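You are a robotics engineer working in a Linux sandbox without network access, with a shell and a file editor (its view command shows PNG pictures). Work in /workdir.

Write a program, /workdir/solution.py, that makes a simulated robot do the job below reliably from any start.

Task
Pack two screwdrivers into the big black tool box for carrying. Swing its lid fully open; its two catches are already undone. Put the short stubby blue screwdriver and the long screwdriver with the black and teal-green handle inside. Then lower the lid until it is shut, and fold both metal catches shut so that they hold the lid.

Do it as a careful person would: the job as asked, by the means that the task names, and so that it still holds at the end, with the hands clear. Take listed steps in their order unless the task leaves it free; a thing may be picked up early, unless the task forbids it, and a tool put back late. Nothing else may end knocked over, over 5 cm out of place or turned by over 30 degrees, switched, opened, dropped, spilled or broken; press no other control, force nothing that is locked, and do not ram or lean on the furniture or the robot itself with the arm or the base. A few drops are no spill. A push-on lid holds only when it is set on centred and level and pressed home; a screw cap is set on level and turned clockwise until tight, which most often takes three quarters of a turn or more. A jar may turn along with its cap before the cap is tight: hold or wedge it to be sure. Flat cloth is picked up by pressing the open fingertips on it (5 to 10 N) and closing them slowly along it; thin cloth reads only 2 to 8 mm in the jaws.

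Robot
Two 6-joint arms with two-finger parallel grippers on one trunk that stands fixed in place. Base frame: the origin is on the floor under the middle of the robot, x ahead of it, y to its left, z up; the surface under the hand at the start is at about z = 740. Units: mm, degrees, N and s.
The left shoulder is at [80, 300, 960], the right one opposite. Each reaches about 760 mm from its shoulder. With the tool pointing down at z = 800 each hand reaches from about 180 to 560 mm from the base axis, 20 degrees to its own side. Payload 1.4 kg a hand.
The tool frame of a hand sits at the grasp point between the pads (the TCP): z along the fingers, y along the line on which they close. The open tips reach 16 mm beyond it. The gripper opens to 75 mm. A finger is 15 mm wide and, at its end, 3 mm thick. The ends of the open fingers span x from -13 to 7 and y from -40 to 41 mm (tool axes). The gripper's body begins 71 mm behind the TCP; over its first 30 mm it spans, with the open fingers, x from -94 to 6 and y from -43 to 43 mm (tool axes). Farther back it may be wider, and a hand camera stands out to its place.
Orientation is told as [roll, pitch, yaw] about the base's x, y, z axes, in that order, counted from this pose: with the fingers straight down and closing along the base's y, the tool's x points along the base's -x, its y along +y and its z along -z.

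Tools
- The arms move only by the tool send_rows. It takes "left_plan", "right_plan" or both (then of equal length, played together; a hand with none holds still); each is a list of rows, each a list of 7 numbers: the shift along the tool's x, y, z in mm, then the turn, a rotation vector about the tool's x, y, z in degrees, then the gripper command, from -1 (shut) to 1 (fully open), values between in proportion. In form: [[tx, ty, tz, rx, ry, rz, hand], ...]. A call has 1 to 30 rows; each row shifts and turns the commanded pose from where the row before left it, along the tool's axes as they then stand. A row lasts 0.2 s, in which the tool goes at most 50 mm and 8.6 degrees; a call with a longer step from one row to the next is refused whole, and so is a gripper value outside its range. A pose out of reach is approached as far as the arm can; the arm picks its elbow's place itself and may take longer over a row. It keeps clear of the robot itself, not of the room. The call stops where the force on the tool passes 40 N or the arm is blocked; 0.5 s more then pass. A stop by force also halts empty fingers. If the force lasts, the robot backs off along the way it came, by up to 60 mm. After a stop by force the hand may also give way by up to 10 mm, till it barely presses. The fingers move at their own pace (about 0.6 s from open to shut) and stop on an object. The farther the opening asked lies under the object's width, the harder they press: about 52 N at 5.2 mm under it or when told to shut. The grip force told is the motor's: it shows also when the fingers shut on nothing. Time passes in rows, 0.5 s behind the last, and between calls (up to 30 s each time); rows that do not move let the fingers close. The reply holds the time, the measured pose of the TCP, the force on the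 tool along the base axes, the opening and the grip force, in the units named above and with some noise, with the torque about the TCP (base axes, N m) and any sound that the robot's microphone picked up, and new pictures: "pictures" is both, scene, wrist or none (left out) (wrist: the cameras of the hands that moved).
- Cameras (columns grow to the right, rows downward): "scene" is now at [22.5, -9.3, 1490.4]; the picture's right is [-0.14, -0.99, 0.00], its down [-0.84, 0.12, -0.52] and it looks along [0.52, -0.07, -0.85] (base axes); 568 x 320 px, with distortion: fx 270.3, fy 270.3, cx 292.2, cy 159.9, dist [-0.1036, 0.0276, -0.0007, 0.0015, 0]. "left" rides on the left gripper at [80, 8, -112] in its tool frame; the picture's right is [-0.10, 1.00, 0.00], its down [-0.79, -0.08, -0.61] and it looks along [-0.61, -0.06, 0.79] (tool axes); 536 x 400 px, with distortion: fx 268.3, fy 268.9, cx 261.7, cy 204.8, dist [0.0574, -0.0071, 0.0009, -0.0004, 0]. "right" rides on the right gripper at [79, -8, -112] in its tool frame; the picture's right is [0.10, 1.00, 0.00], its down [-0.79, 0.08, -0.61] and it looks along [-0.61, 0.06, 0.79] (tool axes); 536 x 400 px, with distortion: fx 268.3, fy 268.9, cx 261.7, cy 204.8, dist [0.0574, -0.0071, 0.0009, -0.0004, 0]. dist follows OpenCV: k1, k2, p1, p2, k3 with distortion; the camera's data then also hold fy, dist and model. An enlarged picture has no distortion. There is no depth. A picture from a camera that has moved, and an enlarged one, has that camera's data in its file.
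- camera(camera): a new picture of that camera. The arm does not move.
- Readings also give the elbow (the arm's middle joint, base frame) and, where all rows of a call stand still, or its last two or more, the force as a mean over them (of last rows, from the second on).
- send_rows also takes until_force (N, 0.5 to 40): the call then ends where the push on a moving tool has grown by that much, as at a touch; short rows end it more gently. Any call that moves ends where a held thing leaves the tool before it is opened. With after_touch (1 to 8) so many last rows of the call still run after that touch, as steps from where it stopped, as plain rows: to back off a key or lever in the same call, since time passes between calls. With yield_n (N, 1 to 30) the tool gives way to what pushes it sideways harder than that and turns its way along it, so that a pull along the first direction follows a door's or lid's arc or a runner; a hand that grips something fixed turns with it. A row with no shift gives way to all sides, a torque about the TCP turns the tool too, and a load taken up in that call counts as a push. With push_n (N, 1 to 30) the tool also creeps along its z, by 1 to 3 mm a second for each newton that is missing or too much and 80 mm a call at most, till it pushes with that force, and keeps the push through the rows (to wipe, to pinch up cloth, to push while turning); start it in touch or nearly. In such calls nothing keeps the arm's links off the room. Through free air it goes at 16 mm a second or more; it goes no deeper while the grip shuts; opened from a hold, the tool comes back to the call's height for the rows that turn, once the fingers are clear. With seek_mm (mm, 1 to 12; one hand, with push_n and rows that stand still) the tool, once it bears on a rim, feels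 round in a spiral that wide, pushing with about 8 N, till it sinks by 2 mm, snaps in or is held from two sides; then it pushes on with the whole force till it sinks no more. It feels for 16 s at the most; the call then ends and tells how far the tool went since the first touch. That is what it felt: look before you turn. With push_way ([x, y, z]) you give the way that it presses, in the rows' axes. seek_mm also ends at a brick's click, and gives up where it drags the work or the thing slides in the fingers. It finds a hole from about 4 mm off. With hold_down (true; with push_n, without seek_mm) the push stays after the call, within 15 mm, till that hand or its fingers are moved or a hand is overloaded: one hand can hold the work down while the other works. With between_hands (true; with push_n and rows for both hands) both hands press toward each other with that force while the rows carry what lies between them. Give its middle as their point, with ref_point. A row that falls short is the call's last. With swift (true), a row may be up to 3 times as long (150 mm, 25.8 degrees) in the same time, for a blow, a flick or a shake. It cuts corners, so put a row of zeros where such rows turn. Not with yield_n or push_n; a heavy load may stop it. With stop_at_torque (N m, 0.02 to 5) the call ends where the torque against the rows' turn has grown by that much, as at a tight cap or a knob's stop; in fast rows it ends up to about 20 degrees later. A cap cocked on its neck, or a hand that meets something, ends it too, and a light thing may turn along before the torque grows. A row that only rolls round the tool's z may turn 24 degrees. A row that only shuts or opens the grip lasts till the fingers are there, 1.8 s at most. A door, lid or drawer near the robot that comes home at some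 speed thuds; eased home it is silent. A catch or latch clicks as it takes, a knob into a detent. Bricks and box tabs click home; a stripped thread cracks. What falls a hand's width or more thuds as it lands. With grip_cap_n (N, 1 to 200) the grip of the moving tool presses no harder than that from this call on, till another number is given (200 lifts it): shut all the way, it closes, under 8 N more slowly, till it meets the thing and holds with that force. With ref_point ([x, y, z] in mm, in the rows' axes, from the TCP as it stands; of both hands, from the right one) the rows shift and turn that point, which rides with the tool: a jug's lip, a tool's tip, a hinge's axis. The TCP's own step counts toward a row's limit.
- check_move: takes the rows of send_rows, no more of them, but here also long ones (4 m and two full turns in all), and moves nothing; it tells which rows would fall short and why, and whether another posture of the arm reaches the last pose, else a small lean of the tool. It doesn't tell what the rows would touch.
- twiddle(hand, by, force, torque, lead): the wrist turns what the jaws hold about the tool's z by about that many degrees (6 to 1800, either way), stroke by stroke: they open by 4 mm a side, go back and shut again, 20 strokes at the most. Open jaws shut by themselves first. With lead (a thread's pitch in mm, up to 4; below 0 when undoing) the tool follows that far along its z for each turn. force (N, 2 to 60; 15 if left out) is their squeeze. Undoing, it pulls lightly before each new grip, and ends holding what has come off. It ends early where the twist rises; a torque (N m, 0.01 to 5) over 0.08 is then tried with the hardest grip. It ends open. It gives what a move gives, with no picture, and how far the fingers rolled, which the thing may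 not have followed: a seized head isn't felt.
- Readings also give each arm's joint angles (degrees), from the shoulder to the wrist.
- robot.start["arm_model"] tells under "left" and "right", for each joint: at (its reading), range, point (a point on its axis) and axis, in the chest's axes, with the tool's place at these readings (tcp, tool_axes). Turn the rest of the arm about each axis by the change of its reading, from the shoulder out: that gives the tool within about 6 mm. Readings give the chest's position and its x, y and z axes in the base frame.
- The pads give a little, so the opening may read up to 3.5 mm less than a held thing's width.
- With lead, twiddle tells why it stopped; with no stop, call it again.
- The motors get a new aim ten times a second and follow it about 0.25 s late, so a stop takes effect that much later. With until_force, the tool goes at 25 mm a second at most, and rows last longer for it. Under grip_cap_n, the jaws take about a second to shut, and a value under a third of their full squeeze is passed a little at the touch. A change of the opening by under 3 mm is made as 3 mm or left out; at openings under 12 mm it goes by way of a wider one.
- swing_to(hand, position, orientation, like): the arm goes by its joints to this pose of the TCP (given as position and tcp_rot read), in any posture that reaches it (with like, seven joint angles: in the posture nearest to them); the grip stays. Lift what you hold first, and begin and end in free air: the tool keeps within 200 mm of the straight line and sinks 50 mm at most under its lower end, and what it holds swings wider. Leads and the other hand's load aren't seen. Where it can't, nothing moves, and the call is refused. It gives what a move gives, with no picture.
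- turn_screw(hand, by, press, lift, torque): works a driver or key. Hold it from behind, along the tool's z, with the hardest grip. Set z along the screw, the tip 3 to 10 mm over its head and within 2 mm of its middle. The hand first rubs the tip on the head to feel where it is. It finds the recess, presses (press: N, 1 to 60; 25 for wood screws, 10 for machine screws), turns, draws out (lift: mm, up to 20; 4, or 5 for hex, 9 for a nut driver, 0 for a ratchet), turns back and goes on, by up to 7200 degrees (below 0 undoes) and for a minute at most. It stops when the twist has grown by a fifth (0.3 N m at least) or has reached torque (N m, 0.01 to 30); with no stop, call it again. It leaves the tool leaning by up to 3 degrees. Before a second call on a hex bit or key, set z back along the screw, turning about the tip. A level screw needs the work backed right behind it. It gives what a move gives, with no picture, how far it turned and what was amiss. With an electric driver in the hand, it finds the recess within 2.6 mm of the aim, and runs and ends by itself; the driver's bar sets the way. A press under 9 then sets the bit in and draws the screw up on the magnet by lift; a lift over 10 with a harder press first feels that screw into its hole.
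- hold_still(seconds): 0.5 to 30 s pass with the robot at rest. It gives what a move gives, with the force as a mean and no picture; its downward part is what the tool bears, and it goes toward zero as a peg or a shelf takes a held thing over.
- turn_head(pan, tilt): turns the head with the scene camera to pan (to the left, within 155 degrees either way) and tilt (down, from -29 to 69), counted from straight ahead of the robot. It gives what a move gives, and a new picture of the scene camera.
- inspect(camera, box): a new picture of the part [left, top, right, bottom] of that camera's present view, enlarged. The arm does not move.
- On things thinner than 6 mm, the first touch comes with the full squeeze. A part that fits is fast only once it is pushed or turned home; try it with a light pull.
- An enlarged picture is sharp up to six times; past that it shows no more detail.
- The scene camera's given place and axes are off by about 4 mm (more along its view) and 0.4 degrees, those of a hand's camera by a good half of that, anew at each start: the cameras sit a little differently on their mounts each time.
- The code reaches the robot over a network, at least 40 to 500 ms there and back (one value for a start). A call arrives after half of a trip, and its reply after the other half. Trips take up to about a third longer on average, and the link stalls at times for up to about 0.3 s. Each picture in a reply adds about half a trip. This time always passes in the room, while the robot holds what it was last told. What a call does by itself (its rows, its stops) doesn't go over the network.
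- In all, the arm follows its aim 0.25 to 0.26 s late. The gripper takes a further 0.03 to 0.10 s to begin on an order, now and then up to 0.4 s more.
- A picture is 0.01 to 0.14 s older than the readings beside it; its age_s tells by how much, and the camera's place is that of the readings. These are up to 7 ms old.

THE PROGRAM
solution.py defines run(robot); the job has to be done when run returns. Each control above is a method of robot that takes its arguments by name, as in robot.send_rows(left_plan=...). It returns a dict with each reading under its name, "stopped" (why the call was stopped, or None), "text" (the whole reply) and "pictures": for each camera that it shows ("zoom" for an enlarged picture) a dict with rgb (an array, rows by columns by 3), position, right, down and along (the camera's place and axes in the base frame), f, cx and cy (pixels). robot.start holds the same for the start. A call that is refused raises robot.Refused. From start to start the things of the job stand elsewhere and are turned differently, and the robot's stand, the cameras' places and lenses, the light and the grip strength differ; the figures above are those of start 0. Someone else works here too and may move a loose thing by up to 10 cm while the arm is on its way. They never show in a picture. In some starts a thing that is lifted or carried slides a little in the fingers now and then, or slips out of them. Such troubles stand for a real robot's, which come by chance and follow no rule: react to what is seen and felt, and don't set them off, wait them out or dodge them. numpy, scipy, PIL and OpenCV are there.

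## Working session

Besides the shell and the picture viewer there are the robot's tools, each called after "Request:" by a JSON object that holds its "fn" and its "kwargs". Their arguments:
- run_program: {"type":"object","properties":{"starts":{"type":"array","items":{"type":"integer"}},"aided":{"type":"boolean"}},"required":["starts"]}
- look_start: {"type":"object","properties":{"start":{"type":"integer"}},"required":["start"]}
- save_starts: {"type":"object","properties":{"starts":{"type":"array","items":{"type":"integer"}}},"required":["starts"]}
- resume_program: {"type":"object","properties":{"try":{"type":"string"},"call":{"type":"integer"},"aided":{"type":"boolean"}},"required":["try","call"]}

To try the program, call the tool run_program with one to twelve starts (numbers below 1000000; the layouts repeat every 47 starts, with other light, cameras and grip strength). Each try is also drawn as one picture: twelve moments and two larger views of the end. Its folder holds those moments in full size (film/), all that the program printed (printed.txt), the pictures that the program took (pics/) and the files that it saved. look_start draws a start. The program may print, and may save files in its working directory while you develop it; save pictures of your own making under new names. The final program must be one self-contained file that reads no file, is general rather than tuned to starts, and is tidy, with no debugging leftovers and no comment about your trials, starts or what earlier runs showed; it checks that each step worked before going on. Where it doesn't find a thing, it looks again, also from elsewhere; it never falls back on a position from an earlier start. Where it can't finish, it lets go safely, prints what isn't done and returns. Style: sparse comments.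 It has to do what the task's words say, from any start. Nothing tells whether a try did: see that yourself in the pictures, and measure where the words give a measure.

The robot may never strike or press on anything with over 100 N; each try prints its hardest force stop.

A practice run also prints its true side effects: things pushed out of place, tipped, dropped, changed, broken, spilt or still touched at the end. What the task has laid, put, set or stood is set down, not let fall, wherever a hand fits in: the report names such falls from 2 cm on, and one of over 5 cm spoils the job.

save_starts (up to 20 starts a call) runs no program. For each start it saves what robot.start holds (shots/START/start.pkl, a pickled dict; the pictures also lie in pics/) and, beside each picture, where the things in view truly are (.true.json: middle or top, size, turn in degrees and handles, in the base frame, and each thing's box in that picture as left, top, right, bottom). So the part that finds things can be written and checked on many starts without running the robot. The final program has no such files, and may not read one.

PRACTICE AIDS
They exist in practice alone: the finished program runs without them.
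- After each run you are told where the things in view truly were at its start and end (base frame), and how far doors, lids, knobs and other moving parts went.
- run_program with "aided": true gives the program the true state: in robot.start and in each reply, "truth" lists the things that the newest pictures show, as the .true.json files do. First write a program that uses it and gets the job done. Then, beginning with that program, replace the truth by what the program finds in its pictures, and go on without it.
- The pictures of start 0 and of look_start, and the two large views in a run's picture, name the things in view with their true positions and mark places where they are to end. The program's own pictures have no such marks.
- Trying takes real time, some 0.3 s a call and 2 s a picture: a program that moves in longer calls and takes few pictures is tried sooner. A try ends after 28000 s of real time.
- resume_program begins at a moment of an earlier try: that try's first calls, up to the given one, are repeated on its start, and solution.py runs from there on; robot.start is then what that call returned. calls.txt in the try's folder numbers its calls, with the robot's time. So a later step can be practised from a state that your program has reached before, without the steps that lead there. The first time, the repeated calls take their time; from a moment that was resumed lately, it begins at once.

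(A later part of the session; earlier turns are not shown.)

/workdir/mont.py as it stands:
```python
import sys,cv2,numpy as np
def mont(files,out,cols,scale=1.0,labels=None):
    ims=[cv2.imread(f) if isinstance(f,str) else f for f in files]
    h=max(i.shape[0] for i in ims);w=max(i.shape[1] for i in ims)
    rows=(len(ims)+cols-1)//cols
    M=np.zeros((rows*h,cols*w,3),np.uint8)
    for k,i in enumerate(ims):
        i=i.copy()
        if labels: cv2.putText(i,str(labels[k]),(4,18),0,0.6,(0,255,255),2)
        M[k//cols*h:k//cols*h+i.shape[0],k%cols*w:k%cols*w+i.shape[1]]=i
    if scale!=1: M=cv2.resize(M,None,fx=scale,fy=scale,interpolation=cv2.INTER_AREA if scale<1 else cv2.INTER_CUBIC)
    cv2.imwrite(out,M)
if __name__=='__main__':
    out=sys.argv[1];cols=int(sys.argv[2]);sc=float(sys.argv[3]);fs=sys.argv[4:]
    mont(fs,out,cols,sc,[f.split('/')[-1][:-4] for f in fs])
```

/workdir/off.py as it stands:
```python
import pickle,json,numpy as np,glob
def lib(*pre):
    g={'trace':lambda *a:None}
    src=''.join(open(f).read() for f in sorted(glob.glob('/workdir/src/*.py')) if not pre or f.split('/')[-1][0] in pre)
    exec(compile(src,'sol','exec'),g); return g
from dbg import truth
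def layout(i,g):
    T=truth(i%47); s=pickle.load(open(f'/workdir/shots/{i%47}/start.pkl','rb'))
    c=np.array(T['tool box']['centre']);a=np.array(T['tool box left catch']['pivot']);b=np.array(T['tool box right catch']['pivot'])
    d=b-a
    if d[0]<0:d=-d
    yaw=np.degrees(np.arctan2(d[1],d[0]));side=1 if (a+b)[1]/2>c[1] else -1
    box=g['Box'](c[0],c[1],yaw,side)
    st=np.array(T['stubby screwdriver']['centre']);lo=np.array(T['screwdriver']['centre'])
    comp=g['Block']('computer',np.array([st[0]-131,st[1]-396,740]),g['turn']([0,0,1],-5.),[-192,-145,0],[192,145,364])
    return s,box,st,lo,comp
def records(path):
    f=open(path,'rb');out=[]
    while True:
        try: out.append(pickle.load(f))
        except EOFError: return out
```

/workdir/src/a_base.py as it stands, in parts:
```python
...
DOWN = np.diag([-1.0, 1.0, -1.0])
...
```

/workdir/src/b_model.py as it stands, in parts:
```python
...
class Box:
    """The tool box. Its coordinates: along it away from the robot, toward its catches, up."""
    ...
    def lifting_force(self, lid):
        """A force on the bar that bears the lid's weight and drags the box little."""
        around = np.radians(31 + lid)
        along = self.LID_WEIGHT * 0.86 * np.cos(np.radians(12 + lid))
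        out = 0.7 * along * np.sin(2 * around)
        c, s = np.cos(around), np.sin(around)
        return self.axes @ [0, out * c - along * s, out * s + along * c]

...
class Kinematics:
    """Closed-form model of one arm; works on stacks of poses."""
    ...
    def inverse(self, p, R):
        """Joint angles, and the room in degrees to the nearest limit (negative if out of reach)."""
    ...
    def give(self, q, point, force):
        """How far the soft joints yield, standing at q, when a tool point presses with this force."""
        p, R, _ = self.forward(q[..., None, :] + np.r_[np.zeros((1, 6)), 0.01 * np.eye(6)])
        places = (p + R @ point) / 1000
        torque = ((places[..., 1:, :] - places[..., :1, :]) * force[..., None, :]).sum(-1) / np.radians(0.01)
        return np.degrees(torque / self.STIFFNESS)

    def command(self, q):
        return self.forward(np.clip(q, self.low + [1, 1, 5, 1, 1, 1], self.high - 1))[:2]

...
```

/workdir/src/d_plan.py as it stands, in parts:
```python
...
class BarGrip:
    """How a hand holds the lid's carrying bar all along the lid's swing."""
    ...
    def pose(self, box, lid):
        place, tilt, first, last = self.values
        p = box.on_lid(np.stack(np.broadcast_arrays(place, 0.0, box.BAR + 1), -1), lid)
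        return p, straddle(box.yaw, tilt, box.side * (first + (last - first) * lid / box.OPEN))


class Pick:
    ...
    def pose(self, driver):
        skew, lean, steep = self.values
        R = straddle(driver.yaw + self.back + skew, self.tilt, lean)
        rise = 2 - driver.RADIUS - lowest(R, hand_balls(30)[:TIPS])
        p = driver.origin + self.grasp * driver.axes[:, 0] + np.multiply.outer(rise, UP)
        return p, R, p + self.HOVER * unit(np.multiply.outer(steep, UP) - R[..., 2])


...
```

```bash
cd /workdir; cat > t4.py <<'E'
from off import *
g=lib('a','b','c','d'); globals().update(g)
np.set_printoptions(linewidth=200,suppress=True,precision=1)
s=layout(4,g)[0];k=Kinematics(s,'right')
for n,(side,p,R,r) in enumerate(records(f'runs/015_start4/data.pkl')):
    if 198<r['time_s']<228 and side=='right':
        pm=np.array(r[side+'_position'])-k.DROOP;Rm=Rotation.from_euler('xyz',r[side+'_tcp_rot'],degrees=True).as_matrix()@DOWN
        print(r['time_s'],p,pm,k.inverse(p,R)[0],k.inverse(pm,Rm)[0],np.array(r['right_joint angles']))
box=Box(634,39,-5,1,105)
G=BarGrip.__new__(BarGrip);G.values=np.array([-25.1,47.5,12,93.6])
for a in (12,6,3,0,-0.6,-1.2,-2.4):
    q=k.inverse(*G.pose(box,a))[0];F=box.lifting_force(a);print(a,q,F,k.give(q,np.zeros(3),F),k.command(q+k.give(q,np.zeros(3),F))[0])
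E
python3 t4.py; grep -n "^[0-9]* *8[0-9]\b\|^8[0-9]" runs/015_start4/calls.txt | cut -c1-200 | head -12
```

```text
198.6 [ 594.8 -145.2  942.1] [ 595.2 -146.9  948. ] [  2.6  45.6 112.5 -70.5  34.7  94.4] [  2.4  45.2 112.5 -71.4  34.6  94.5] [  2.4  45.3   0.  112.5 -71.4  55.3  94.5]
205.3 [619.5 -19.7 994.7] [614.9 -21.  981.3] [23.9 36.3 74.1  7.7 -1.1 47.3] [23.9 36.4 75.7  7.6 -0.5 46.8] [23.8 36.4  0.  75.6  7.7 90.4 46.8]
211.9 [625.4  49.8 970.8] [622.9  42.5 941.6] [ 35.1  63.3  23.3  41.  -22.5  36.2] [ 34.5  63.9  26.5  41.  -21.6  36.5] [ 34.5  63.8   0.   26.7  40.8 111.6  36.5]
213.7 [613.3  44.1 917.6] [619.4  49.  906.5] [ 35.7  69.4  18.7  47.4 -23.9  35.6] [ 35.6  71.5  17.6  45.6 -23.1  36.1] [ 35.6  73.2   0.   14.1  47.4 113.1  36.1]
215.3 [617.3  47.5 898.8] [623.6  49.9 927.8] [ 35.6  71.5  18.7  45.6 -23.1  36.1] [ 35.5  70.4  16.4  45.3 -23.5  36.1] [ 35.5  70.9   0.   15.4  45.8 113.4  36.1]
216.1 [623.6  49.9 927.8] [625.7  51.  938.8] [ 35.5  70.4  16.4  45.3 -23.5  36.1] [ 35.5  70.9  13.7  46.  -23.4  36. ] [ 35.5  70.    0.   15.7  45.  113.5  36. ]
217.9 [623.6  49.9 927.8] [624.4  50.1 940.6] [ 35.5  70.4  16.4  45.3 -23.5  36.1] [ 35.5  67.9  19.3  43.5 -23.5  36.1] [ 35.5  67.8   0.   19.7  43.3 113.6  36. ]
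219.6 [587.4  47.2 972.5] [587.6  45.4 956.3] [ 37.6  50.6  45.4  34.8 -25.4  37.7] [ 37.4  52.5  44.3  36.2 -25.1  37.7] [ 37.4  52.4   0.   44.3  36.2 115.1  37.7]
226.3 [587.4  47.2 972.5] [587.5  44.6 955.8] [ 37.6  50.6  45.4  34.8 -25.4  37.7] [ 37.4  52.3  44.7  36.  -25.3  37.7] [ 37.4  52.3   0.   44.8  35.8 115.3  37.6]
12 [ 32.   50.2  51.4  28.8 -14.3  39.9] [-0.1 -0.7  5. ] [-0.3 -2.2 -1.4 -4.2 -0.7  0.2] [623.5  30.2 993.8]
6 [ 33.6  55.6  42.3  34.9 -18.   38.1] [-0.  -0.3  5.2] [-0.1 -2.3 -1.5 -4.4 -0.6  0.3] [623.9  41.1 985.5]
3 [ 34.4  58.9  36.6  38.5 -19.8  37.3] [-0.  -0.1  5.2] [-0.  -2.3 -1.5 -4.4 -0.6  0.3] [623.8  45.7 980.3]
0 [ 35.1  63.1  29.2  43.  -21.6  36.5] [0.  0.1 5.2] [ 0.  -2.3 -1.5 -4.3 -0.6  0.2] [623.6  49.8 974.3]
-0.6 [ 35.3  64.2  27.2  44.1 -21.9  36.3] [0.  0.1 5.2] [ 0.  -2.3 -1.5 -4.3 -0.6  0.2] [623.5  50.6 973. ]
-1.2 [ 35.4  65.4  25.   45.4 -22.3  36.1] [0.  0.1 5.2] [ 0.  -2.3 -1.5 -4.3 -0.6  0.2] [623.4  51.3 971.7]
-2.4 [ 35.7  69.2  17.6  49.4 -23.   35.8] [0.  0.2 5.2] [ 0.1 -2.3 -1.4 -4.3 -0.6  0.2] [619.7  50.1 951.2]
32:32 81.8 s send_rows
33:33 84.8 s send_rows
34:34 85.9 s send_rows
35:35 86.9 s send_rows
36:36 87.9 s send_rows
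37:37 88.0 s inspect
38:38 89.1 s send_rows
80:80 193.6 s send_rows
81:81 194.8 s send_rows
82:82 198.6 s send_rows
83:83 205.3 s send_rows
84:84 211.9 s send_rows
```

```bash
cd /workdir; ls runs/015_start4/film runs/015_start4/pics | tr '\n' ' '; tail -8 runs/015_start4/calls.txt; tail -1 runs/015_start4/log.txt; python3 - <<'E'
import glob
from mont import mont
f=sorted(glob.glob('runs/015_start4/pics/*.png'))
f=[x for x in f if '000_' not in x]
mont(f[-9:],'v/m1.png',3,1,[x[-14:-4] for x in f[-9:]])
E
```

```text
runs/015_start4/film: 00_0s.png 01_8s.png 02_30s.png 03_43s.png 04_68s.png 05_87s.png 06_104s.png 07_133s.png 08_157s.png 09_185s.png 10_216s.png 11_242s.png  runs/015_start4/pics: 000_left.json 000_left.png 000_right.json 000_right.png 000_scene.json 000_scene.png 001_scene.json 001_scene.png 002_zoom.json 002_zoom.png 003_zoom.json 003_zoom.png 011_zoom.json 011_zoom.png 027_zoom.json 027_zoom.png 028_zoom.json 028_zoom.png 033_right.json 033_right.png 047_zoom.json 047_zoom.png 058_zoom.json 058_zoom.png 065_right.json 065_right.png 079_zoom.json 079_zoom.png 090_zoom.json 090_zoom.png 098_zoom.json 098_zoom.png 112_zoom.json 112_zoom.png 113_zoom.json 113_zoom.png 91 219.8 s inspect
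92 224.5 s send_rows
93 226.3 s send_rows
94 231.1 s send_rows
95 233.5 s send_rows
96 235.3 s send_rows
97 240.1 s send_rows
98 241.6 s send_rows
  r t241.6 p[599  38 966] lag[ 84 140  90] F[-4 -4 -3] w0.0 box [629.0, 37.0] 175.0 -0.0 60.0 60.0 stopped in row 3 (right hand): the held thing left the tool; the commanded pose is now the measured one stopped in row 3 (right hand): the held thing left the tool; the commanded pose is now the measured one
```

View /workdir/v/m1.png

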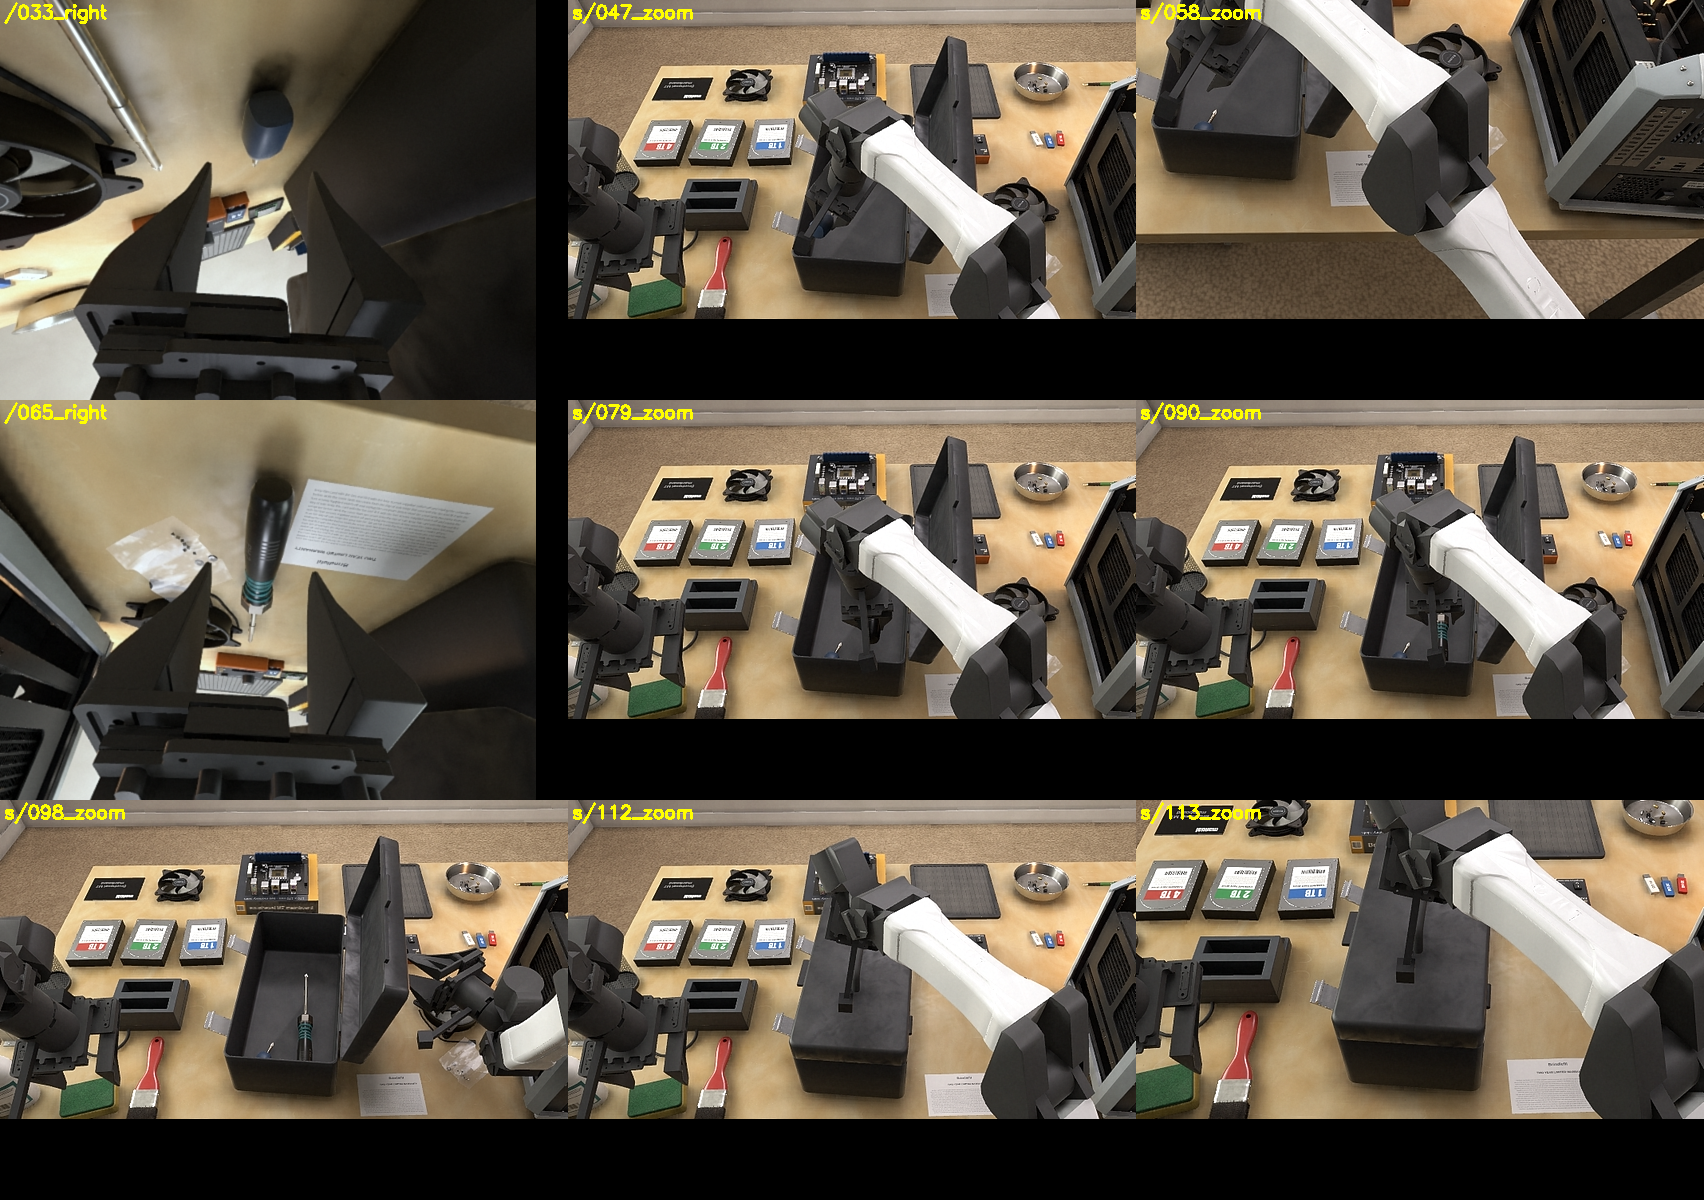

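```bash
cd /workdir; ls; wc -l src/*.py *.py; cat src/a_base.py src/b_model.py
```

```text
dbg.py
deveyes.py
devtrace.py
lg.sh
lib0.py
lib1.py
mont.py
off.py
pics
runs
shots
solution.py
src
start0
stiff.py
t1.py
t2.py
t3.py
t4.py
t5.py
t6.py
tab.py
v
x.py
   67 src/a_base.py
  217 src/b_model.py
  164 src/c_arm.py
  134 src/d_plan.py
  234 src/f_job.py
   31 dbg.py
   28 deveyes.py
   31 devtrace.py
   39 lib0.py
   36 lib1.py
   15 mont.py
   21 off.py
  875 solution.py
   22 stiff.py
   17 t1.py
   33 t2.py
   31 t3.py
   12 t4.py
   16 t5.py
   19 t6.py
   17 tab.py
   13 x.py
 2072 total
"""Packs two screwdrivers into the tool box, shuts its lid and folds its catches."""
import re

import cv2
import numpy as np
from scipy import ndimage
from scipy.optimize import least_squares
from scipy.spatial.transform import Rotation

TABLE = 740.0
UP = np.array([0.0, 0.0, 1.0])
DOWN = np.diag([-1.0, 1.0, -1.0])


class Trouble(Exception):
    pass


def unit(v):
    v = np.asarray(v, float)
    return v / np.linalg.norm(v, axis=-1, keepdims=True)


def norm(v):
    return float(np.linalg.norm(v))


def turn(axis, degrees):
    t, cross = np.radians(degrees)[..., None, None], np.cross(np.eye(3), axis)
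    return np.eye(3) + np.sin(t) * cross + (1 - np.cos(t)) * (cross @ cross)


def rotvec(R):
    return Rotation.from_matrix(R).as_rotvec(degrees=True)


def from_rotvec(v):
    return Rotation.from_rotvec(v, degrees=True).as_matrix()


def heading(degrees):
    t = np.radians(degrees)
    return np.stack([np.cos(t), np.sin(t), np.zeros_like(t)], -1)


def posed(yaw, pitch, roll):
    """Frames whose x has this heading and climb, rolled about it."""
    return turn(UP, yaw) @ turn([0, -1, 0], pitch) @ turn([1, 0, 0], roll)


def straddle(yaw, tilt, lean):
    """Tool frames closing across a level line, tilted to point along it and leaned about it."""
    return posed(yaw, 0, lean) @ posed(0, tilt, 0) @ DOWN


def search(cost, *ranges, samples=3000, rounds=8):
    """The values within the ranges that cost least, and that cost. cost takes one array per range."""
    low, high = np.array(ranges, float).T
    rng = np.random.default_rng(0)
    values, best, least = low + (high - low) * rng.random((samples, len(low))), np.zeros((0, len(low))), []
    for k in range(rounds):
        least = np.r_[least, cost(*values.T)]
        order = np.argsort(least)[:30 - 3 * k]
        best, least = np.r_[best, values][order], least[order]
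        values = best[rng.integers(len(best), size=400)]
        values = np.clip(values + rng.normal(size=values.shape) * (high - low) * 0.12 * 0.65 ** k, low, high)
    return best[0], least[0]

# ---------------------------------------------------------------- shapes

class Block:
    """An oriented box-shaped obstacle."""

    def __init__(self, name, origin, axes, low, high):
        low, high = np.array(low, float), np.array(high, float)
        self.name, self.axes, self.half = name, axes, (high - low) / 2
        self.centre = origin + axes @ ((low + high) / 2)

    def distance(self, points):
        d = np.abs((points - self.centre) @ self.axes) - self.half
        out = np.maximum(d, 0)
        return np.sqrt(np.einsum("...i,...i", out, out)) + np.minimum(d.max(-1), 0)


class Box:
    """The tool box. Its coordinates: along it away from the robot, toward its catches, up."""
    HALF_LENGTH, HALF_WIDTH, RIM, TOP, FLOOR, WALL = 200.0, 100.0, 123.0, 160.0, 4.0, 4.0
    HINGE = np.array([0.0, -102.0, 124.0])
    BAR, BAR_HALF = 185.0, 65.0
    OPEN, LID_WEIGHT = 105.0, 5.3
    CATCHES, CATCH_HALF, CATCH_OPEN = (-110.0, 110.0), 20.0, 60.0
    CATCH_PIVOT = np.array([0.0, 101.0, 89.0])

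    def __init__(self, x, y, yaw, side, lid=0.0):
        self.x, self.y, self.yaw, self.side, self.lid = x, y, yaw, side, lid
        self.origin = np.array([x, y, TABLE])
        self.along = heading(yaw)
        self.front = side * heading(yaw + 90)
        self.axes = np.c_[self.along, self.front, UP]

    def with_lid(self, lid):
        return Box(self.x, self.y, self.yaw, self.side, lid)

    def at(self, local):
        return self.origin + np.asarray(local, float) @ self.axes.T

    def local(self, points):
        return (np.asarray(points, float) - self.origin) @ self.axes

    def hinged(self, pivot, angle):
        R = turn([1, 0, 0], angle)
        return self.at(pivot - R @ pivot), self.axes @ R

    def on_lid(self, local, lid=None):
        origin, axes = self.hinged(self.HINGE, self.lid if lid is None else lid)
        return origin + np.asarray(local, float) @ axes.T

    def lifting_force(self, lid):
        """A force on the bar that bears the lid's weight and drags the box little."""
        around = np.radians(31 + lid)
        along = self.LID_WEIGHT * 0.86 * np.cos(np.radians(12 + lid))
        out = 0.7 * along * np.sin(2 * around)
        c, s = np.cos(around), np.sin(around)
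        return self.axes @ [0, out * c - along * s, out * s + along * c]

    def blocks(self, catches=(60.0, 60.0)):
        a, b, w, rim = self.HALF_LENGTH, self.HALF_WIDTH, self.WALL + 1, self.RIM
        body, lid = (self.origin, self.axes), self.hinged(self.HINGE, self.lid)
        parts = [Block("lid", *lid, [-a, -b, rim], [a, b, self.TOP]),
                 Block("bar", *lid, [-self.BAR_HALF - 7, -7, self.TOP], [self.BAR_HALF + 7, 7, self.BAR + 7]),
                 Block("lip", *lid, [-40, b, rim], [40, b + 18, rim + 10]),
                 Block("body", *body, [-a, b - w, 0], [a, b, rim]),
                 Block("body", *body, [-a, -b - 4, 0], [a, w - b, rim]),
                 Block("body", *body, [-a, -b, 0], [w - a, b, rim]),
                 Block("body", *body, [a - w, -b, 0], [a, b, rim])]
        for k, (u, angle) in enumerate(zip(self.CATCHES, catches)):
            parts.append(Block(f"catch{k}", *self.hinged(self.CATCH_PIVOT, -angle),
                               [u - self.CATCH_HALF, 99, 86], [u + self.CATCH_HALF, 114, 146]))
        return parts


class Driver:
    """A screwdriver. Its outline is (place along it from the middle of its handle, radius)."""

    def __init__(self, origin, axes):
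        self.origin, self.axes = np.asarray(origin, float), axes
        self.yaw = np.degrees(np.arctan2(axes[1, 0], axes[0, 0]))

    @classmethod
    def balls(cls, origin, axes):
        place, radius = np.array(cls.OUTLINE, float).T
        centres = origin[..., None, :] + place[:, None] * axes[..., None, :, 0]
        return np.concatenate([centres, np.broadcast_to(radius[:, None], centres.shape[:-1] + (1,))], -1)

    def block(self, half):
        return Block("driver", self.origin, self.axes, [self.ENDS[0], -half, -half], [self.ENDS[1], half, half])


class Stubby(Driver):
    NAME = "stubby screwdriver"
    ENDS, RADIUS = (-24.0, 24.0), 15.0
    OUTLINE = [(-11, 15), (0, 15), (11, 14), (35, 4), (53, 3)]
    GRASPS, SKEW, PITCH, TURN = (0.0,), 28.0, (-30.0, 40.0), 60.0


class Long(Driver):
    NAME = "long screwdriver"
    ENDS, RADIUS = (-67.0, 78.0), 16.0
    OUTLINE = [(-53, 15), (-30, 16), (0, 16), (30, 14), (63, 17), (105, 4), (140, 4), (175, 4), (204, 3)]
    GRASPS, SKEW, PITCH, TURN = (-36.0, 0.0), 4.0, (-5.0, 5.0), 40.0


def hand_balls(opening):
    """The hand as balls (x, y, z, radius) in the tool frame; the first 12 are the fingertips."""
    tips = [(x, 2, z, 2) for x, z in [(4, 13), (-9, 13), (4, 0), (-14, 0)]] + [(2, 4, -13, 4), (-23, 4, -13, 4)]
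    shanks = [(-1, 7, -28, 7), (-18, 7, -28, 7), (-35, 6, -28, 6), (-3, 10, -45, 10), (-25, 10, -45, 10),
              (-48, 10, -47, 10)] + [(x, 16, -68, 14) for x in (-7, -32, -57, -82)]
    fingers = [(x, s * (opening / 2 + y), z, r) for x, y, z, r in tips + shanks for s in (-1, 1)]
    body = [(x, y, -86, 16) for x in (-8, -32, -56, -80) for y in (-31, 0, 31)]
    motor = [(-44, 0, -115, 31), (-44, 0, -140, 31), (-82, 0, -110, 19)]
    camera = [(x, 0, -123, 12) for x in (0, 20, 40, 60)] + [(86, 0, -121, 24)]
    return np.array(fingers + body + motor + camera, float)


TIPS, FINGERS = 12, 32
TIP = np.array([-2.0, 0.0, 14.0])


class Kinematics:
    """Closed-form model of one arm; works on stacks of poses."""
    STIFFNESS = np.array([80.0, 80.0, 80.0, 10.0, 12.0, 12.0])
    FRICTION = np.array([0.2, 0.7, 0.5, 0.3, 0.4, 0.3])
    DROOP = 9.0 * UP  # the hand hangs this much lower than its motors tell

    def __init__(self, start, side):
        model = start["arm_model"][side]
        chest = np.array(start["chest position"])
        point, axis, at = np.array(model["point"]), np.array(model["axis"]), model["at"]
        self.base = chest + [point[0][0], point[0][1], point[1][2]] - self.DROOP
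        self.offset = norm(point[1][:2] - point[0][:2])
        self.upper, self.fore = norm(point[3] - point[1]), norm(point[4] - point[3])
        bend = np.degrees(np.arccos(unit(point[3] - point[1]) @ unit(point[4] - point[3])))
        self.straight = at[3] - bend
        wrist = point[6] + axis[6] * ((point[5] - point[6]) @ axis[6])
        self.link = norm(wrist - point[4])
        self.wrist = np.array(model["tool_axes"]) @ (wrist - model["tcp"])
        limits = np.array(model["range"], float)[[0, 1, 3, 4, 5, 6]]
        limits[0] = -90, 90
        limits[2, 0] = self.straight
        limits[4] -= limits[4].mean()
        self.low, self.high = limits.T

    def inverse(self, p, R):
        """Joint angles, and the room in degrees to the nearest limit (negative if out of reach)."""
        w = p + R @ self.wrist - self.base
        pan = np.degrees(np.arctan2(w[..., 1], w[..., 0]))
        M = turn(UP, -pan) @ R @ DOWN
        pitch = np.arctan2(M[..., 0, 2], M[..., 2, 2])
        yaw = -np.arcsin(np.clip(M[..., 1, 2], -1, 1))
        roll = -np.arctan2(M[..., 1, 0], M[..., 1, 1])
        r = np.hypot(w[..., 0], w[..., 1]) - self.offset + self.link * np.sin(pitch)
        h = w[..., 2] + self.link * np.cos(pitch)
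        c = (r * r + h * h - self.upper ** 2 - self.fore ** 2) / (2 * self.upper * self.fore)
        bend = np.arccos(np.clip(c, -1, 1))
        lift = np.arctan2(r, h) - np.arctan2(self.fore * np.sin(bend), self.upper + self.fore * np.cos(bend))
        lift, elbow = np.degrees(lift), np.degrees(bend) + self.straight
        q = np.stack([pan, lift, elbow, 180 + np.degrees(pitch) - lift - elbow,
                      np.degrees(yaw), np.degrees(roll)], -1)
        return q, self.room(q) - 200 * np.maximum(c - 1, 0)

    def room(self, q):
        room = np.minimum(q - self.low, self.high - q)
        room[..., 2] *= 0.6
        room[..., 4] -= 18
        return room.min(-1)

    def forward(self, q):
        """The tool's place and axes, and balls (x, y, z, radius) that cover the links."""
        pan, lift, elbow, pitch, yaw, roll = np.moveaxis(np.asarray(q, float), -1, 0)
        out = heading(pan)

        def way(degrees):
            t = np.radians(degrees)[..., None]
            return out * np.sin(t) + UP * np.cos(t)

        total = lift + elbow + pitch
        shoulder = self.base + self.offset * out
        joint3 = shoulder + self.upper * way(lift)
        joint4 = joint3 + self.fore * way(lift + elbow - self.straight)
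        wrist = joint4 + self.link * way(total)
        R = turn(UP, pan) @ turn([0, 1, 0], total - 180) @ turn([1, 0, 0], yaw) @ DOWN @ turn(UP, roll)
        back, lateral = way(total - 90), heading(pan + 90)
        links = [(wrist, 36), (wrist + 40 * back, 36), (wrist - 25 * back, 30), ((wrist + joint4) / 2, 40),
                 (joint4 + 15 * lateral, 34), (joint4 - 15 * lateral, 34), ((shoulder + joint3) / 2, 45)]
        links += [(joint4 + t * (joint3 - joint4), 38 + 14 * t) for t in (0.15, 0.3, 0.5, 0.75, 1)]
        balls = np.stack([np.concatenate([c, np.full(c.shape[:-1] + (1,), r)], -1) for c, r in links], -2)
        return wrist - R @ self.wrist, R, balls

    def give(self, q, point, force):
        """How far the soft joints yield, standing at q, when a tool point presses with this force."""
        p, R, _ = self.forward(q[..., None, :] + np.r_[np.zeros((1, 6)), 0.01 * np.eye(6)])
        places = (p + R @ point) / 1000
        torque = ((places[..., 1:, :] - places[..., :1, :]) * force[..., None, :]).sum(-1) / np.radians(0.01)
        return np.degrees(torque / self.STIFFNESS)

    def command(self, q):
        return self.forward(np.clip(q, self.low + [1, 1, 5, 1, 1, 1], self.high - 1))[:2]

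    def balls(self, q, shape):
        p, R, links = self.forward(q)
        centres = p[..., None, :] + shape[:, :3] @ np.swapaxes(R, -1, -2)
        radii = np.broadcast_to(shape[:, 3:], centres.shape[:-1] + (1,))
        return np.concatenate([np.concatenate([centres, radii], -1), links], -2)


def gaps(balls, blocks, spare=None):
    """Least distance of the balls to the blocks; spare names blocks that the first so many may touch."""
    least = np.full(balls.shape[:-2], 1e3)
    for block in blocks:
        part = balls[..., (spare or {}).get(block.name, 0):, :]
        if part.shape[-2]:
            least = np.minimum(least, (block.distance(part[..., :3]) - part[..., 3]).min(-1))
    return least
```

```bash
cd /workdir; cat src/c_arm.py src/d_plan.py
```

```text
# ---------------------------------------------------------------- motion

LEVER = np.radians([550, 550, 400, 280, 220, 130])


def joint_line(a, b, step):
    return np.linspace(a, b, 2 + int(norm((b - a) * LEVER) / step))


def find_path(kin, start, goal, free):
    """A path through joint space from two trees grown toward each other, then shortened."""
    def clear(a, b):
        return free(joint_line(a, b, 12)).all()

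    if clear(start, goal):
        return [start, goal]
    rng = np.random.default_rng(0)
    trees = [[[start]], [[goal]]]

    def grow(tree, toward, most):
        branch = min(tree, key=lambda path: norm((path[-1] - toward) * LEVER))
        line = joint_line(branch[-1], toward, 12)[1:]
        good = np.append(free(line[:most]), False).argmin()
        if good:
            tree.append(branch + [line[good - 1]])
        return good, good == len(line)

    for k in range(1500):
        mine, other = trees[k % 2], trees[1 - k % 2]
        sample = start + rng.random() * (goal - start) + rng.normal(size=6) * [12, 25, 30, 30, 20, 30]
        if grow(mine, np.clip(sample, kin.low, kin.high), 12)[0] and grow(other, mine[-1][-1], None)[1]:
            path = trees[0][-1] + trees[1][-1][::-1]
            break
    else:
        return None
    for _ in range(2):
        points = np.concatenate([joint_line(a, b, 40) for a, b in zip(path, path[1:])])
        path, i = [points[0]], 0
        while i < len(points) - 1:
            i = next((j for j in range(len(points) - 1, i + 1, -1) if clear(points[i], points[j])), i + 1)
            path.append(points[i])
        path = path[::-1]
    return path


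class Arm:
    def __init__(self, robot, side):
        self.robot, self.side = robot, side
        self.kin = Kinematics(robot.start, side)
        self.opening, self.load, self.clicks = 75.0, np.zeros((0, 4)), 0
        self.read(robot.start)
        self.aim = self.home = self.p, self.R

    def read(self, reply):
        self.reply = reply
        self.p = np.array(reply[self.side + "_position"], float) - self.kin.DROOP
        self.R = Rotation.from_euler("xyz", reply[self.side + "_tcp_rot"], degrees=True).as_matrix() @ DOWN
        self.width = reply[self.side + "_grip_width"]
        self.q = self.kin.inverse(self.p, self.R)[0]

    def shape(self):
        return np.concatenate([hand_balls(self.width), self.load])

    def rows(self, poses, step, spin):
        """Rows that take the command through the poses, each with the pose that it leads to."""
        rows, (p, R) = [], self.aim
        grip = float(np.clip(self.opening / 37.5 - 1, -1, 1))
        for p1, R1 in poses:
            shift, twist = p1 - p, rotvec(R.T @ R1)
            n = max(1, int(np.ceil(max(norm(shift) / step, norm(twist) / spin))))
            for _ in range(n):
                row = [*map(float, R.T @ shift / n), *map(float, twist / n), grip]
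                p, R = p + shift / n, R @ from_rotvec(twist / n)
                rows.append((row, (p, R)))
        return rows

    def took(self, rows, reply):
        """Notes where a call has left the hand and its command. Tells whether all rows ran."""
        self.read(reply)
        self.clicks += "click" in reply["text"]
        short = re.search(r"out of reach.*?row (\d+)", reply["text"])
        if reply["stopped"]:
            self.aim = self.p, self.R
        elif short:
            done = min(int(short.group(1)) - 1, len(rows))
            self.aim = rows[done - 1][1] if done else self.aim
        else:
            self.aim = rows[-1][1]
        trace(self, rows[-1][1])  # DEV
        return not (reply["stopped"] or short)

    def play(self, poses, step=30.0, spin=6.0, **options):
        rows = self.rows(poses, step, spin)
        for i in range(0, len(rows), 30):
            plan = {self.side + "_plan": [row for row, _ in rows[i:i + 30]]}
            if not self.took(rows[i:i + 30], self.robot.send_rows(**plan, pictures="none", **options)):
                return False
        return True

    def set_opening(self, opening, **options):
        self.opening = opening
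        self.play([self.aim] * 5, **options)

    def follow(self, q, step, spin, forces=np.zeros(3)):
        """Goes through joint angles, each commanded a little beyond to make up for friction and load."""
        lead = self.kin.FRICTION * np.tanh((q - np.r_[[self.q], [self.q], q][:-2]) / 0.2)
        lead += self.kin.give(q, np.zeros(3), np.array(forces))
        poses = list(zip(*self.kin.command(q + lead)))
        if not self.play(poses + poses[-1:], step, spin):
            raise Trouble(f"the {self.side} arm was stopped on its way")

    def glide(self, poses, **options):
        """Goes through the poses, about one a row."""
        self.follow(self.kin.inverse(*map(np.array, zip(*poses)))[0], 30.0, 6.0, **options)

    def line(self, p, R=None, step=12.0):
        twist = np.zeros(3) if R is None else rotvec(R @ self.R.T)
        n = 1 + int(max(norm(p - self.p) / step, norm(twist) / 4))
        self.glide([(self.p + (p - self.p) * t, from_rotvec(twist * t) @ self.R) for t in np.arange(1, n + 1) / n])

    def settle(self, p, R, within=2.0, tries=3):
        """Pushes the command on until the soft joints rest at the pose."""
        goal, friction = self.kin.inverse(p, R)[0], self.kin.FRICTION
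        for _ in range(tries):
            if norm(p - self.p) < within and norm(rotvec(R @ self.R.T)) < within:
                break
            miss, lead = goal - self.q, self.kin.inverse(*self.aim)[0] - self.q
            way = np.sign(miss)
            lead = np.where(np.abs(miss) > 0.12, way * np.clip(lead * way, friction, 3 * friction), lead)
            self.play([self.kin.command(goal + lead)] * 2)

    def travel(self, p, R, blocks, margin=22.0):
        goal, room = self.kin.inverse(p, R)
        if room < -2:
            raise Trouble(f"the {self.side} arm does not reach")
        start, shape = np.clip(self.q, self.kin.low + 0.5, self.kin.high - 0.5), self.shape()
        ends = np.array([start, goal])
        end_room = self.kin.room(ends) - 0.5
        end_gaps = [gaps(self.kin.balls(ends, shape), [block]) - 1 for block in blocks]

        def free(q):
            away = np.linalg.norm((q[:, None] - ends) * LEVER, axis=-1)
            balls = self.kin.balls(q, shape)
            good = self.kin.room(q) > np.minimum(6, (end_room + 0.02 * away).min(1))
            for block, end_gap in zip(blocks, end_gaps):
                good &= gaps(balls, [block]) > np.minimum(margin, (end_gap + 0.05 * away).min(1))
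            return good

        path = find_path(self.kin, start, goal, free)
        if path is None:
            raise Trouble(f"no clear way for the {self.side} arm")
        q = np.concatenate([np.r_[joint_line(a, b, 30)[1:], [b]] for a, b in zip(path, path[1:])])
        self.follow(q, 40.0, 7.0)


def play_together(arms, poses):
    """Moves both commands at once, each to one pose. Tells whether they got there."""
    rows = [arm.rows([pose], 12.0, 3.0) for arm, pose in zip(arms, poses)]
    count = max(map(len, rows)) + 1
    rows = [mine + [([0.0] * 6 + mine[-1][0][6:], mine[-1][1])] * (count - len(mine)) for mine in rows]
    plans = {arm.side + "_plan": [row for row, _ in mine] for arm, mine in zip(arms, rows)}
    reply = arms[0].robot.send_rows(**plans, pictures="none")
    return all([arm.took(mine, reply) for arm, mine in zip(arms, rows)])


# ---------------------------------------------------------------- choosing poses

def slab(height):
    return Block("table", np.zeros(3), np.eye(3), [150, -1000, 0], [1300, 1000, TABLE + height])


def shortfall(gap, want=20.0):
    return np.maximum(want - gap, 0) ** 2 / want


def strain(kin, poses, opening, blocks, spare=None):
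    """A cost that grows as stacks of poses near the joints' limits or come close to the blocks."""
    solved = [kin.inverse(p, R) for p, R in poses]
    room = np.min([room for _, room in solved], 0)
    cost = shortfall(room, 10) + 10 * np.maximum(2 - room, 0) + 500.0 * (room < -5)
    near = room >= -5
    balls = kin.balls(np.array([q[near] for q, _ in solved]), hand_balls(opening))
    for name in sorted({block.name for block in blocks}):
        cost[near] += shortfall(gaps(balls, [block for block in blocks if block.name == name], spare).min(0))
    return cost


def lowest(R, balls):
    return (R[..., 2, :] @ balls[:, :3].T - balls[:, 3]).min(-1)


class BarGrip:
    """How a hand holds the lid's carrying bar all along the lid's swing."""
    OPENING, HOVER = 44.0, 45.0

    def __init__(self, kin, box, fixed):
        def cost(*values):
            place, _, first, last = self.values = values
            total = 0.015 * np.abs(place) + 0.004 * first ** 2 + 0.004 * (last - box.OPEN) ** 2
            for lid in (0.0, 25.0, 50.0, 75.0, box.OPEN):
                p, R = self.pose(box, lid)
                at_rest = lid in (0, box.OPEN)
                poses = [(p, R), (p - self.HOVER * R[..., 2], R)][:1 + at_rest]
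                total = total + strain(kin, poses, self.OPENING if at_rest else 14, box.with_lid(lid).blocks()
                                       + fixed + [slab(55)], {"bar": FINGERS, "lid": FINGERS})
            return total

        self.values, self.cost = search(cost, (-42, 30), (10, 58), (-20, 35), (45, 115), samples=1000, rounds=6)

    def pose(self, box, lid):
        place, tilt, first, last = self.values
        p = box.on_lid(np.stack(np.broadcast_arrays(place, 0.0, box.BAR + 1), -1), lid)
        return p, straddle(box.yaw, tilt, box.side * (first + (last - first) * lid / box.OPEN))


class Pick:
    """How a hand takes a lying screwdriver, and from where it comes."""
    OPENING, HOVER = 54.0, 65.0

    def __init__(self, kin, driver, tilt, grasp, blocks):
        self.tilt, self.grasp = tilt, grasp
        self.back = 180.0 * (np.cos(np.radians(driver.yaw - 15)) < -0.2)

        def cost(*values):
            skew, lean, _ = self.values = values
            p, R, hover = self.pose(driver)
            return 0.008 * skew ** 2 + 0.015 * lean ** 2 + strain(
                kin, [(p, R), (hover, R)], self.OPENING, blocks + [slab(18)], {"table": FINGERS})

        self.values, self.cost = search(cost, (-driver.SKEW, driver.SKEW), (-25, 25), (0, 2), samples=400, rounds=4)

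    def pose(self, driver):
        skew, lean, steep = self.values
        R = straddle(driver.yaw + self.back + skew, self.tilt, lean)
        rise = 2 - driver.RADIUS - lowest(R, hand_balls(30)[:TIPS])
        p = driver.origin + self.grasp * driver.axes[:, 0] + np.multiply.outer(rise, UP)
        return p, R, p + self.HOVER * unit(np.multiply.outer(steep, UP) - R[..., 2])


class Put:
    """How a held screwdriver is laid on the box's floor. hold is the hand's pose in its frame."""
    OPENING = 42.0

    def __init__(self, kin, box, kind, hold, blocks):
        self.kind, self.hold = kind, hold
        back = 180.0 * (hold[1][0, 0] > 0)

        def cost(*values):
            self.values = values
            p, R, hover, (origin, axes) = self.pose(box)
            poses = [(p + t * (hover - p), R) for t in (0, 0.3, 0.65, 1)]
            load = np.array([kind.balls(origin + q - p, axes) for q, _ in poses])
            fall = origin[:, 2] - (TABLE + box.FLOOR + kind.RADIUS)
            outside = np.maximum(np.abs(box.local(origin)[:, :2]) - [180, 80], 0).sum(1)
            return (strain(kin, poses, self.OPENING, blocks + [slab(-4)], {"table": FINGERS}) + 0.03 * fall ** 2
                    + shortfall(gaps(load, blocks).min(0)) + 0.001 * values[2] ** 2 + 20 * outside)

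        self.values, self.cost = search(cost, (back - kind.TURN, back + kind.TURN), kind.PITCH, (-45, 45),
                                        (-175, 50), (-70, 70), (0, 70), samples=5000)

    def pose(self, box):
        yaw, pitch, roll, along, across, retreat = self.values
        axes = posed(box.yaw + yaw, pitch, roll)
        offset, R = axes @ self.hold[0], axes @ self.hold[1]
        low = np.minimum(lowest(axes, self.kind.balls(np.zeros(3), np.eye(3))),
                         offset[..., 2] + lowest(R, hand_balls(30)[:TIPS]))
        origin = box.at(np.stack([along, across, box.FLOOR - low], -1))
        hover = origin + offset + (box.RIM + 22) * UP - np.multiply.outer(retreat, box.along)
        return origin + offset, R, hover, (origin, axes)


class Poke:
    """How shut fingertips bear on the box's front (facing 1) or back (facing -1) along a way."""
    FORCE = 16.0

    def __init__(self, kin, box, along, facing, way, blocks, spare):
        self.along, self.facing = along, facing

        def cost(azimuth, tilt, roll):
            self.R = R = posed(box.yaw - facing * box.side * azimuth, tilt, 0) @ DOWN @ turn(UP, roll)
            poses = [(self.place(box, *point), R) for point in way]
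            q = kin.inverse(*poses[-1])[0]
            pressing = q + kin.give(q, TIP, -facing * self.FORCE * box.front)
            lead = np.linalg.norm(kin.forward(pressing)[0] - poses[-1][0], axis=-1)
            return (strain(kin, poses, 0, blocks, spare) + 0.25 * lead + shortfall(kin.room(pressing), 6)
                    + 4 * (1 - np.abs(R[:, 2, 0])))

        values, self.cost = search(cost, (0, 100), (10, 90), (-110, 110), samples=2000, rounds=6)
        cost(*values[:, None])
        self.R, self.values = self.R[0], values

    def place(self, box, across, height):
        """Where the hand stands when its foremost tip corner is this far out and its lowest this high."""
        ends = hand_balls(0)[:4]
        out = (self.facing * box.front @ self.R @ ends[:, :3].T - ends[:, 3]).min(-1)
        along = self.along - self.R @ TIP @ box.along
        return box.at(np.stack([along, self.facing * (across - out), height - lowest(self.R, ends)], -1))
```

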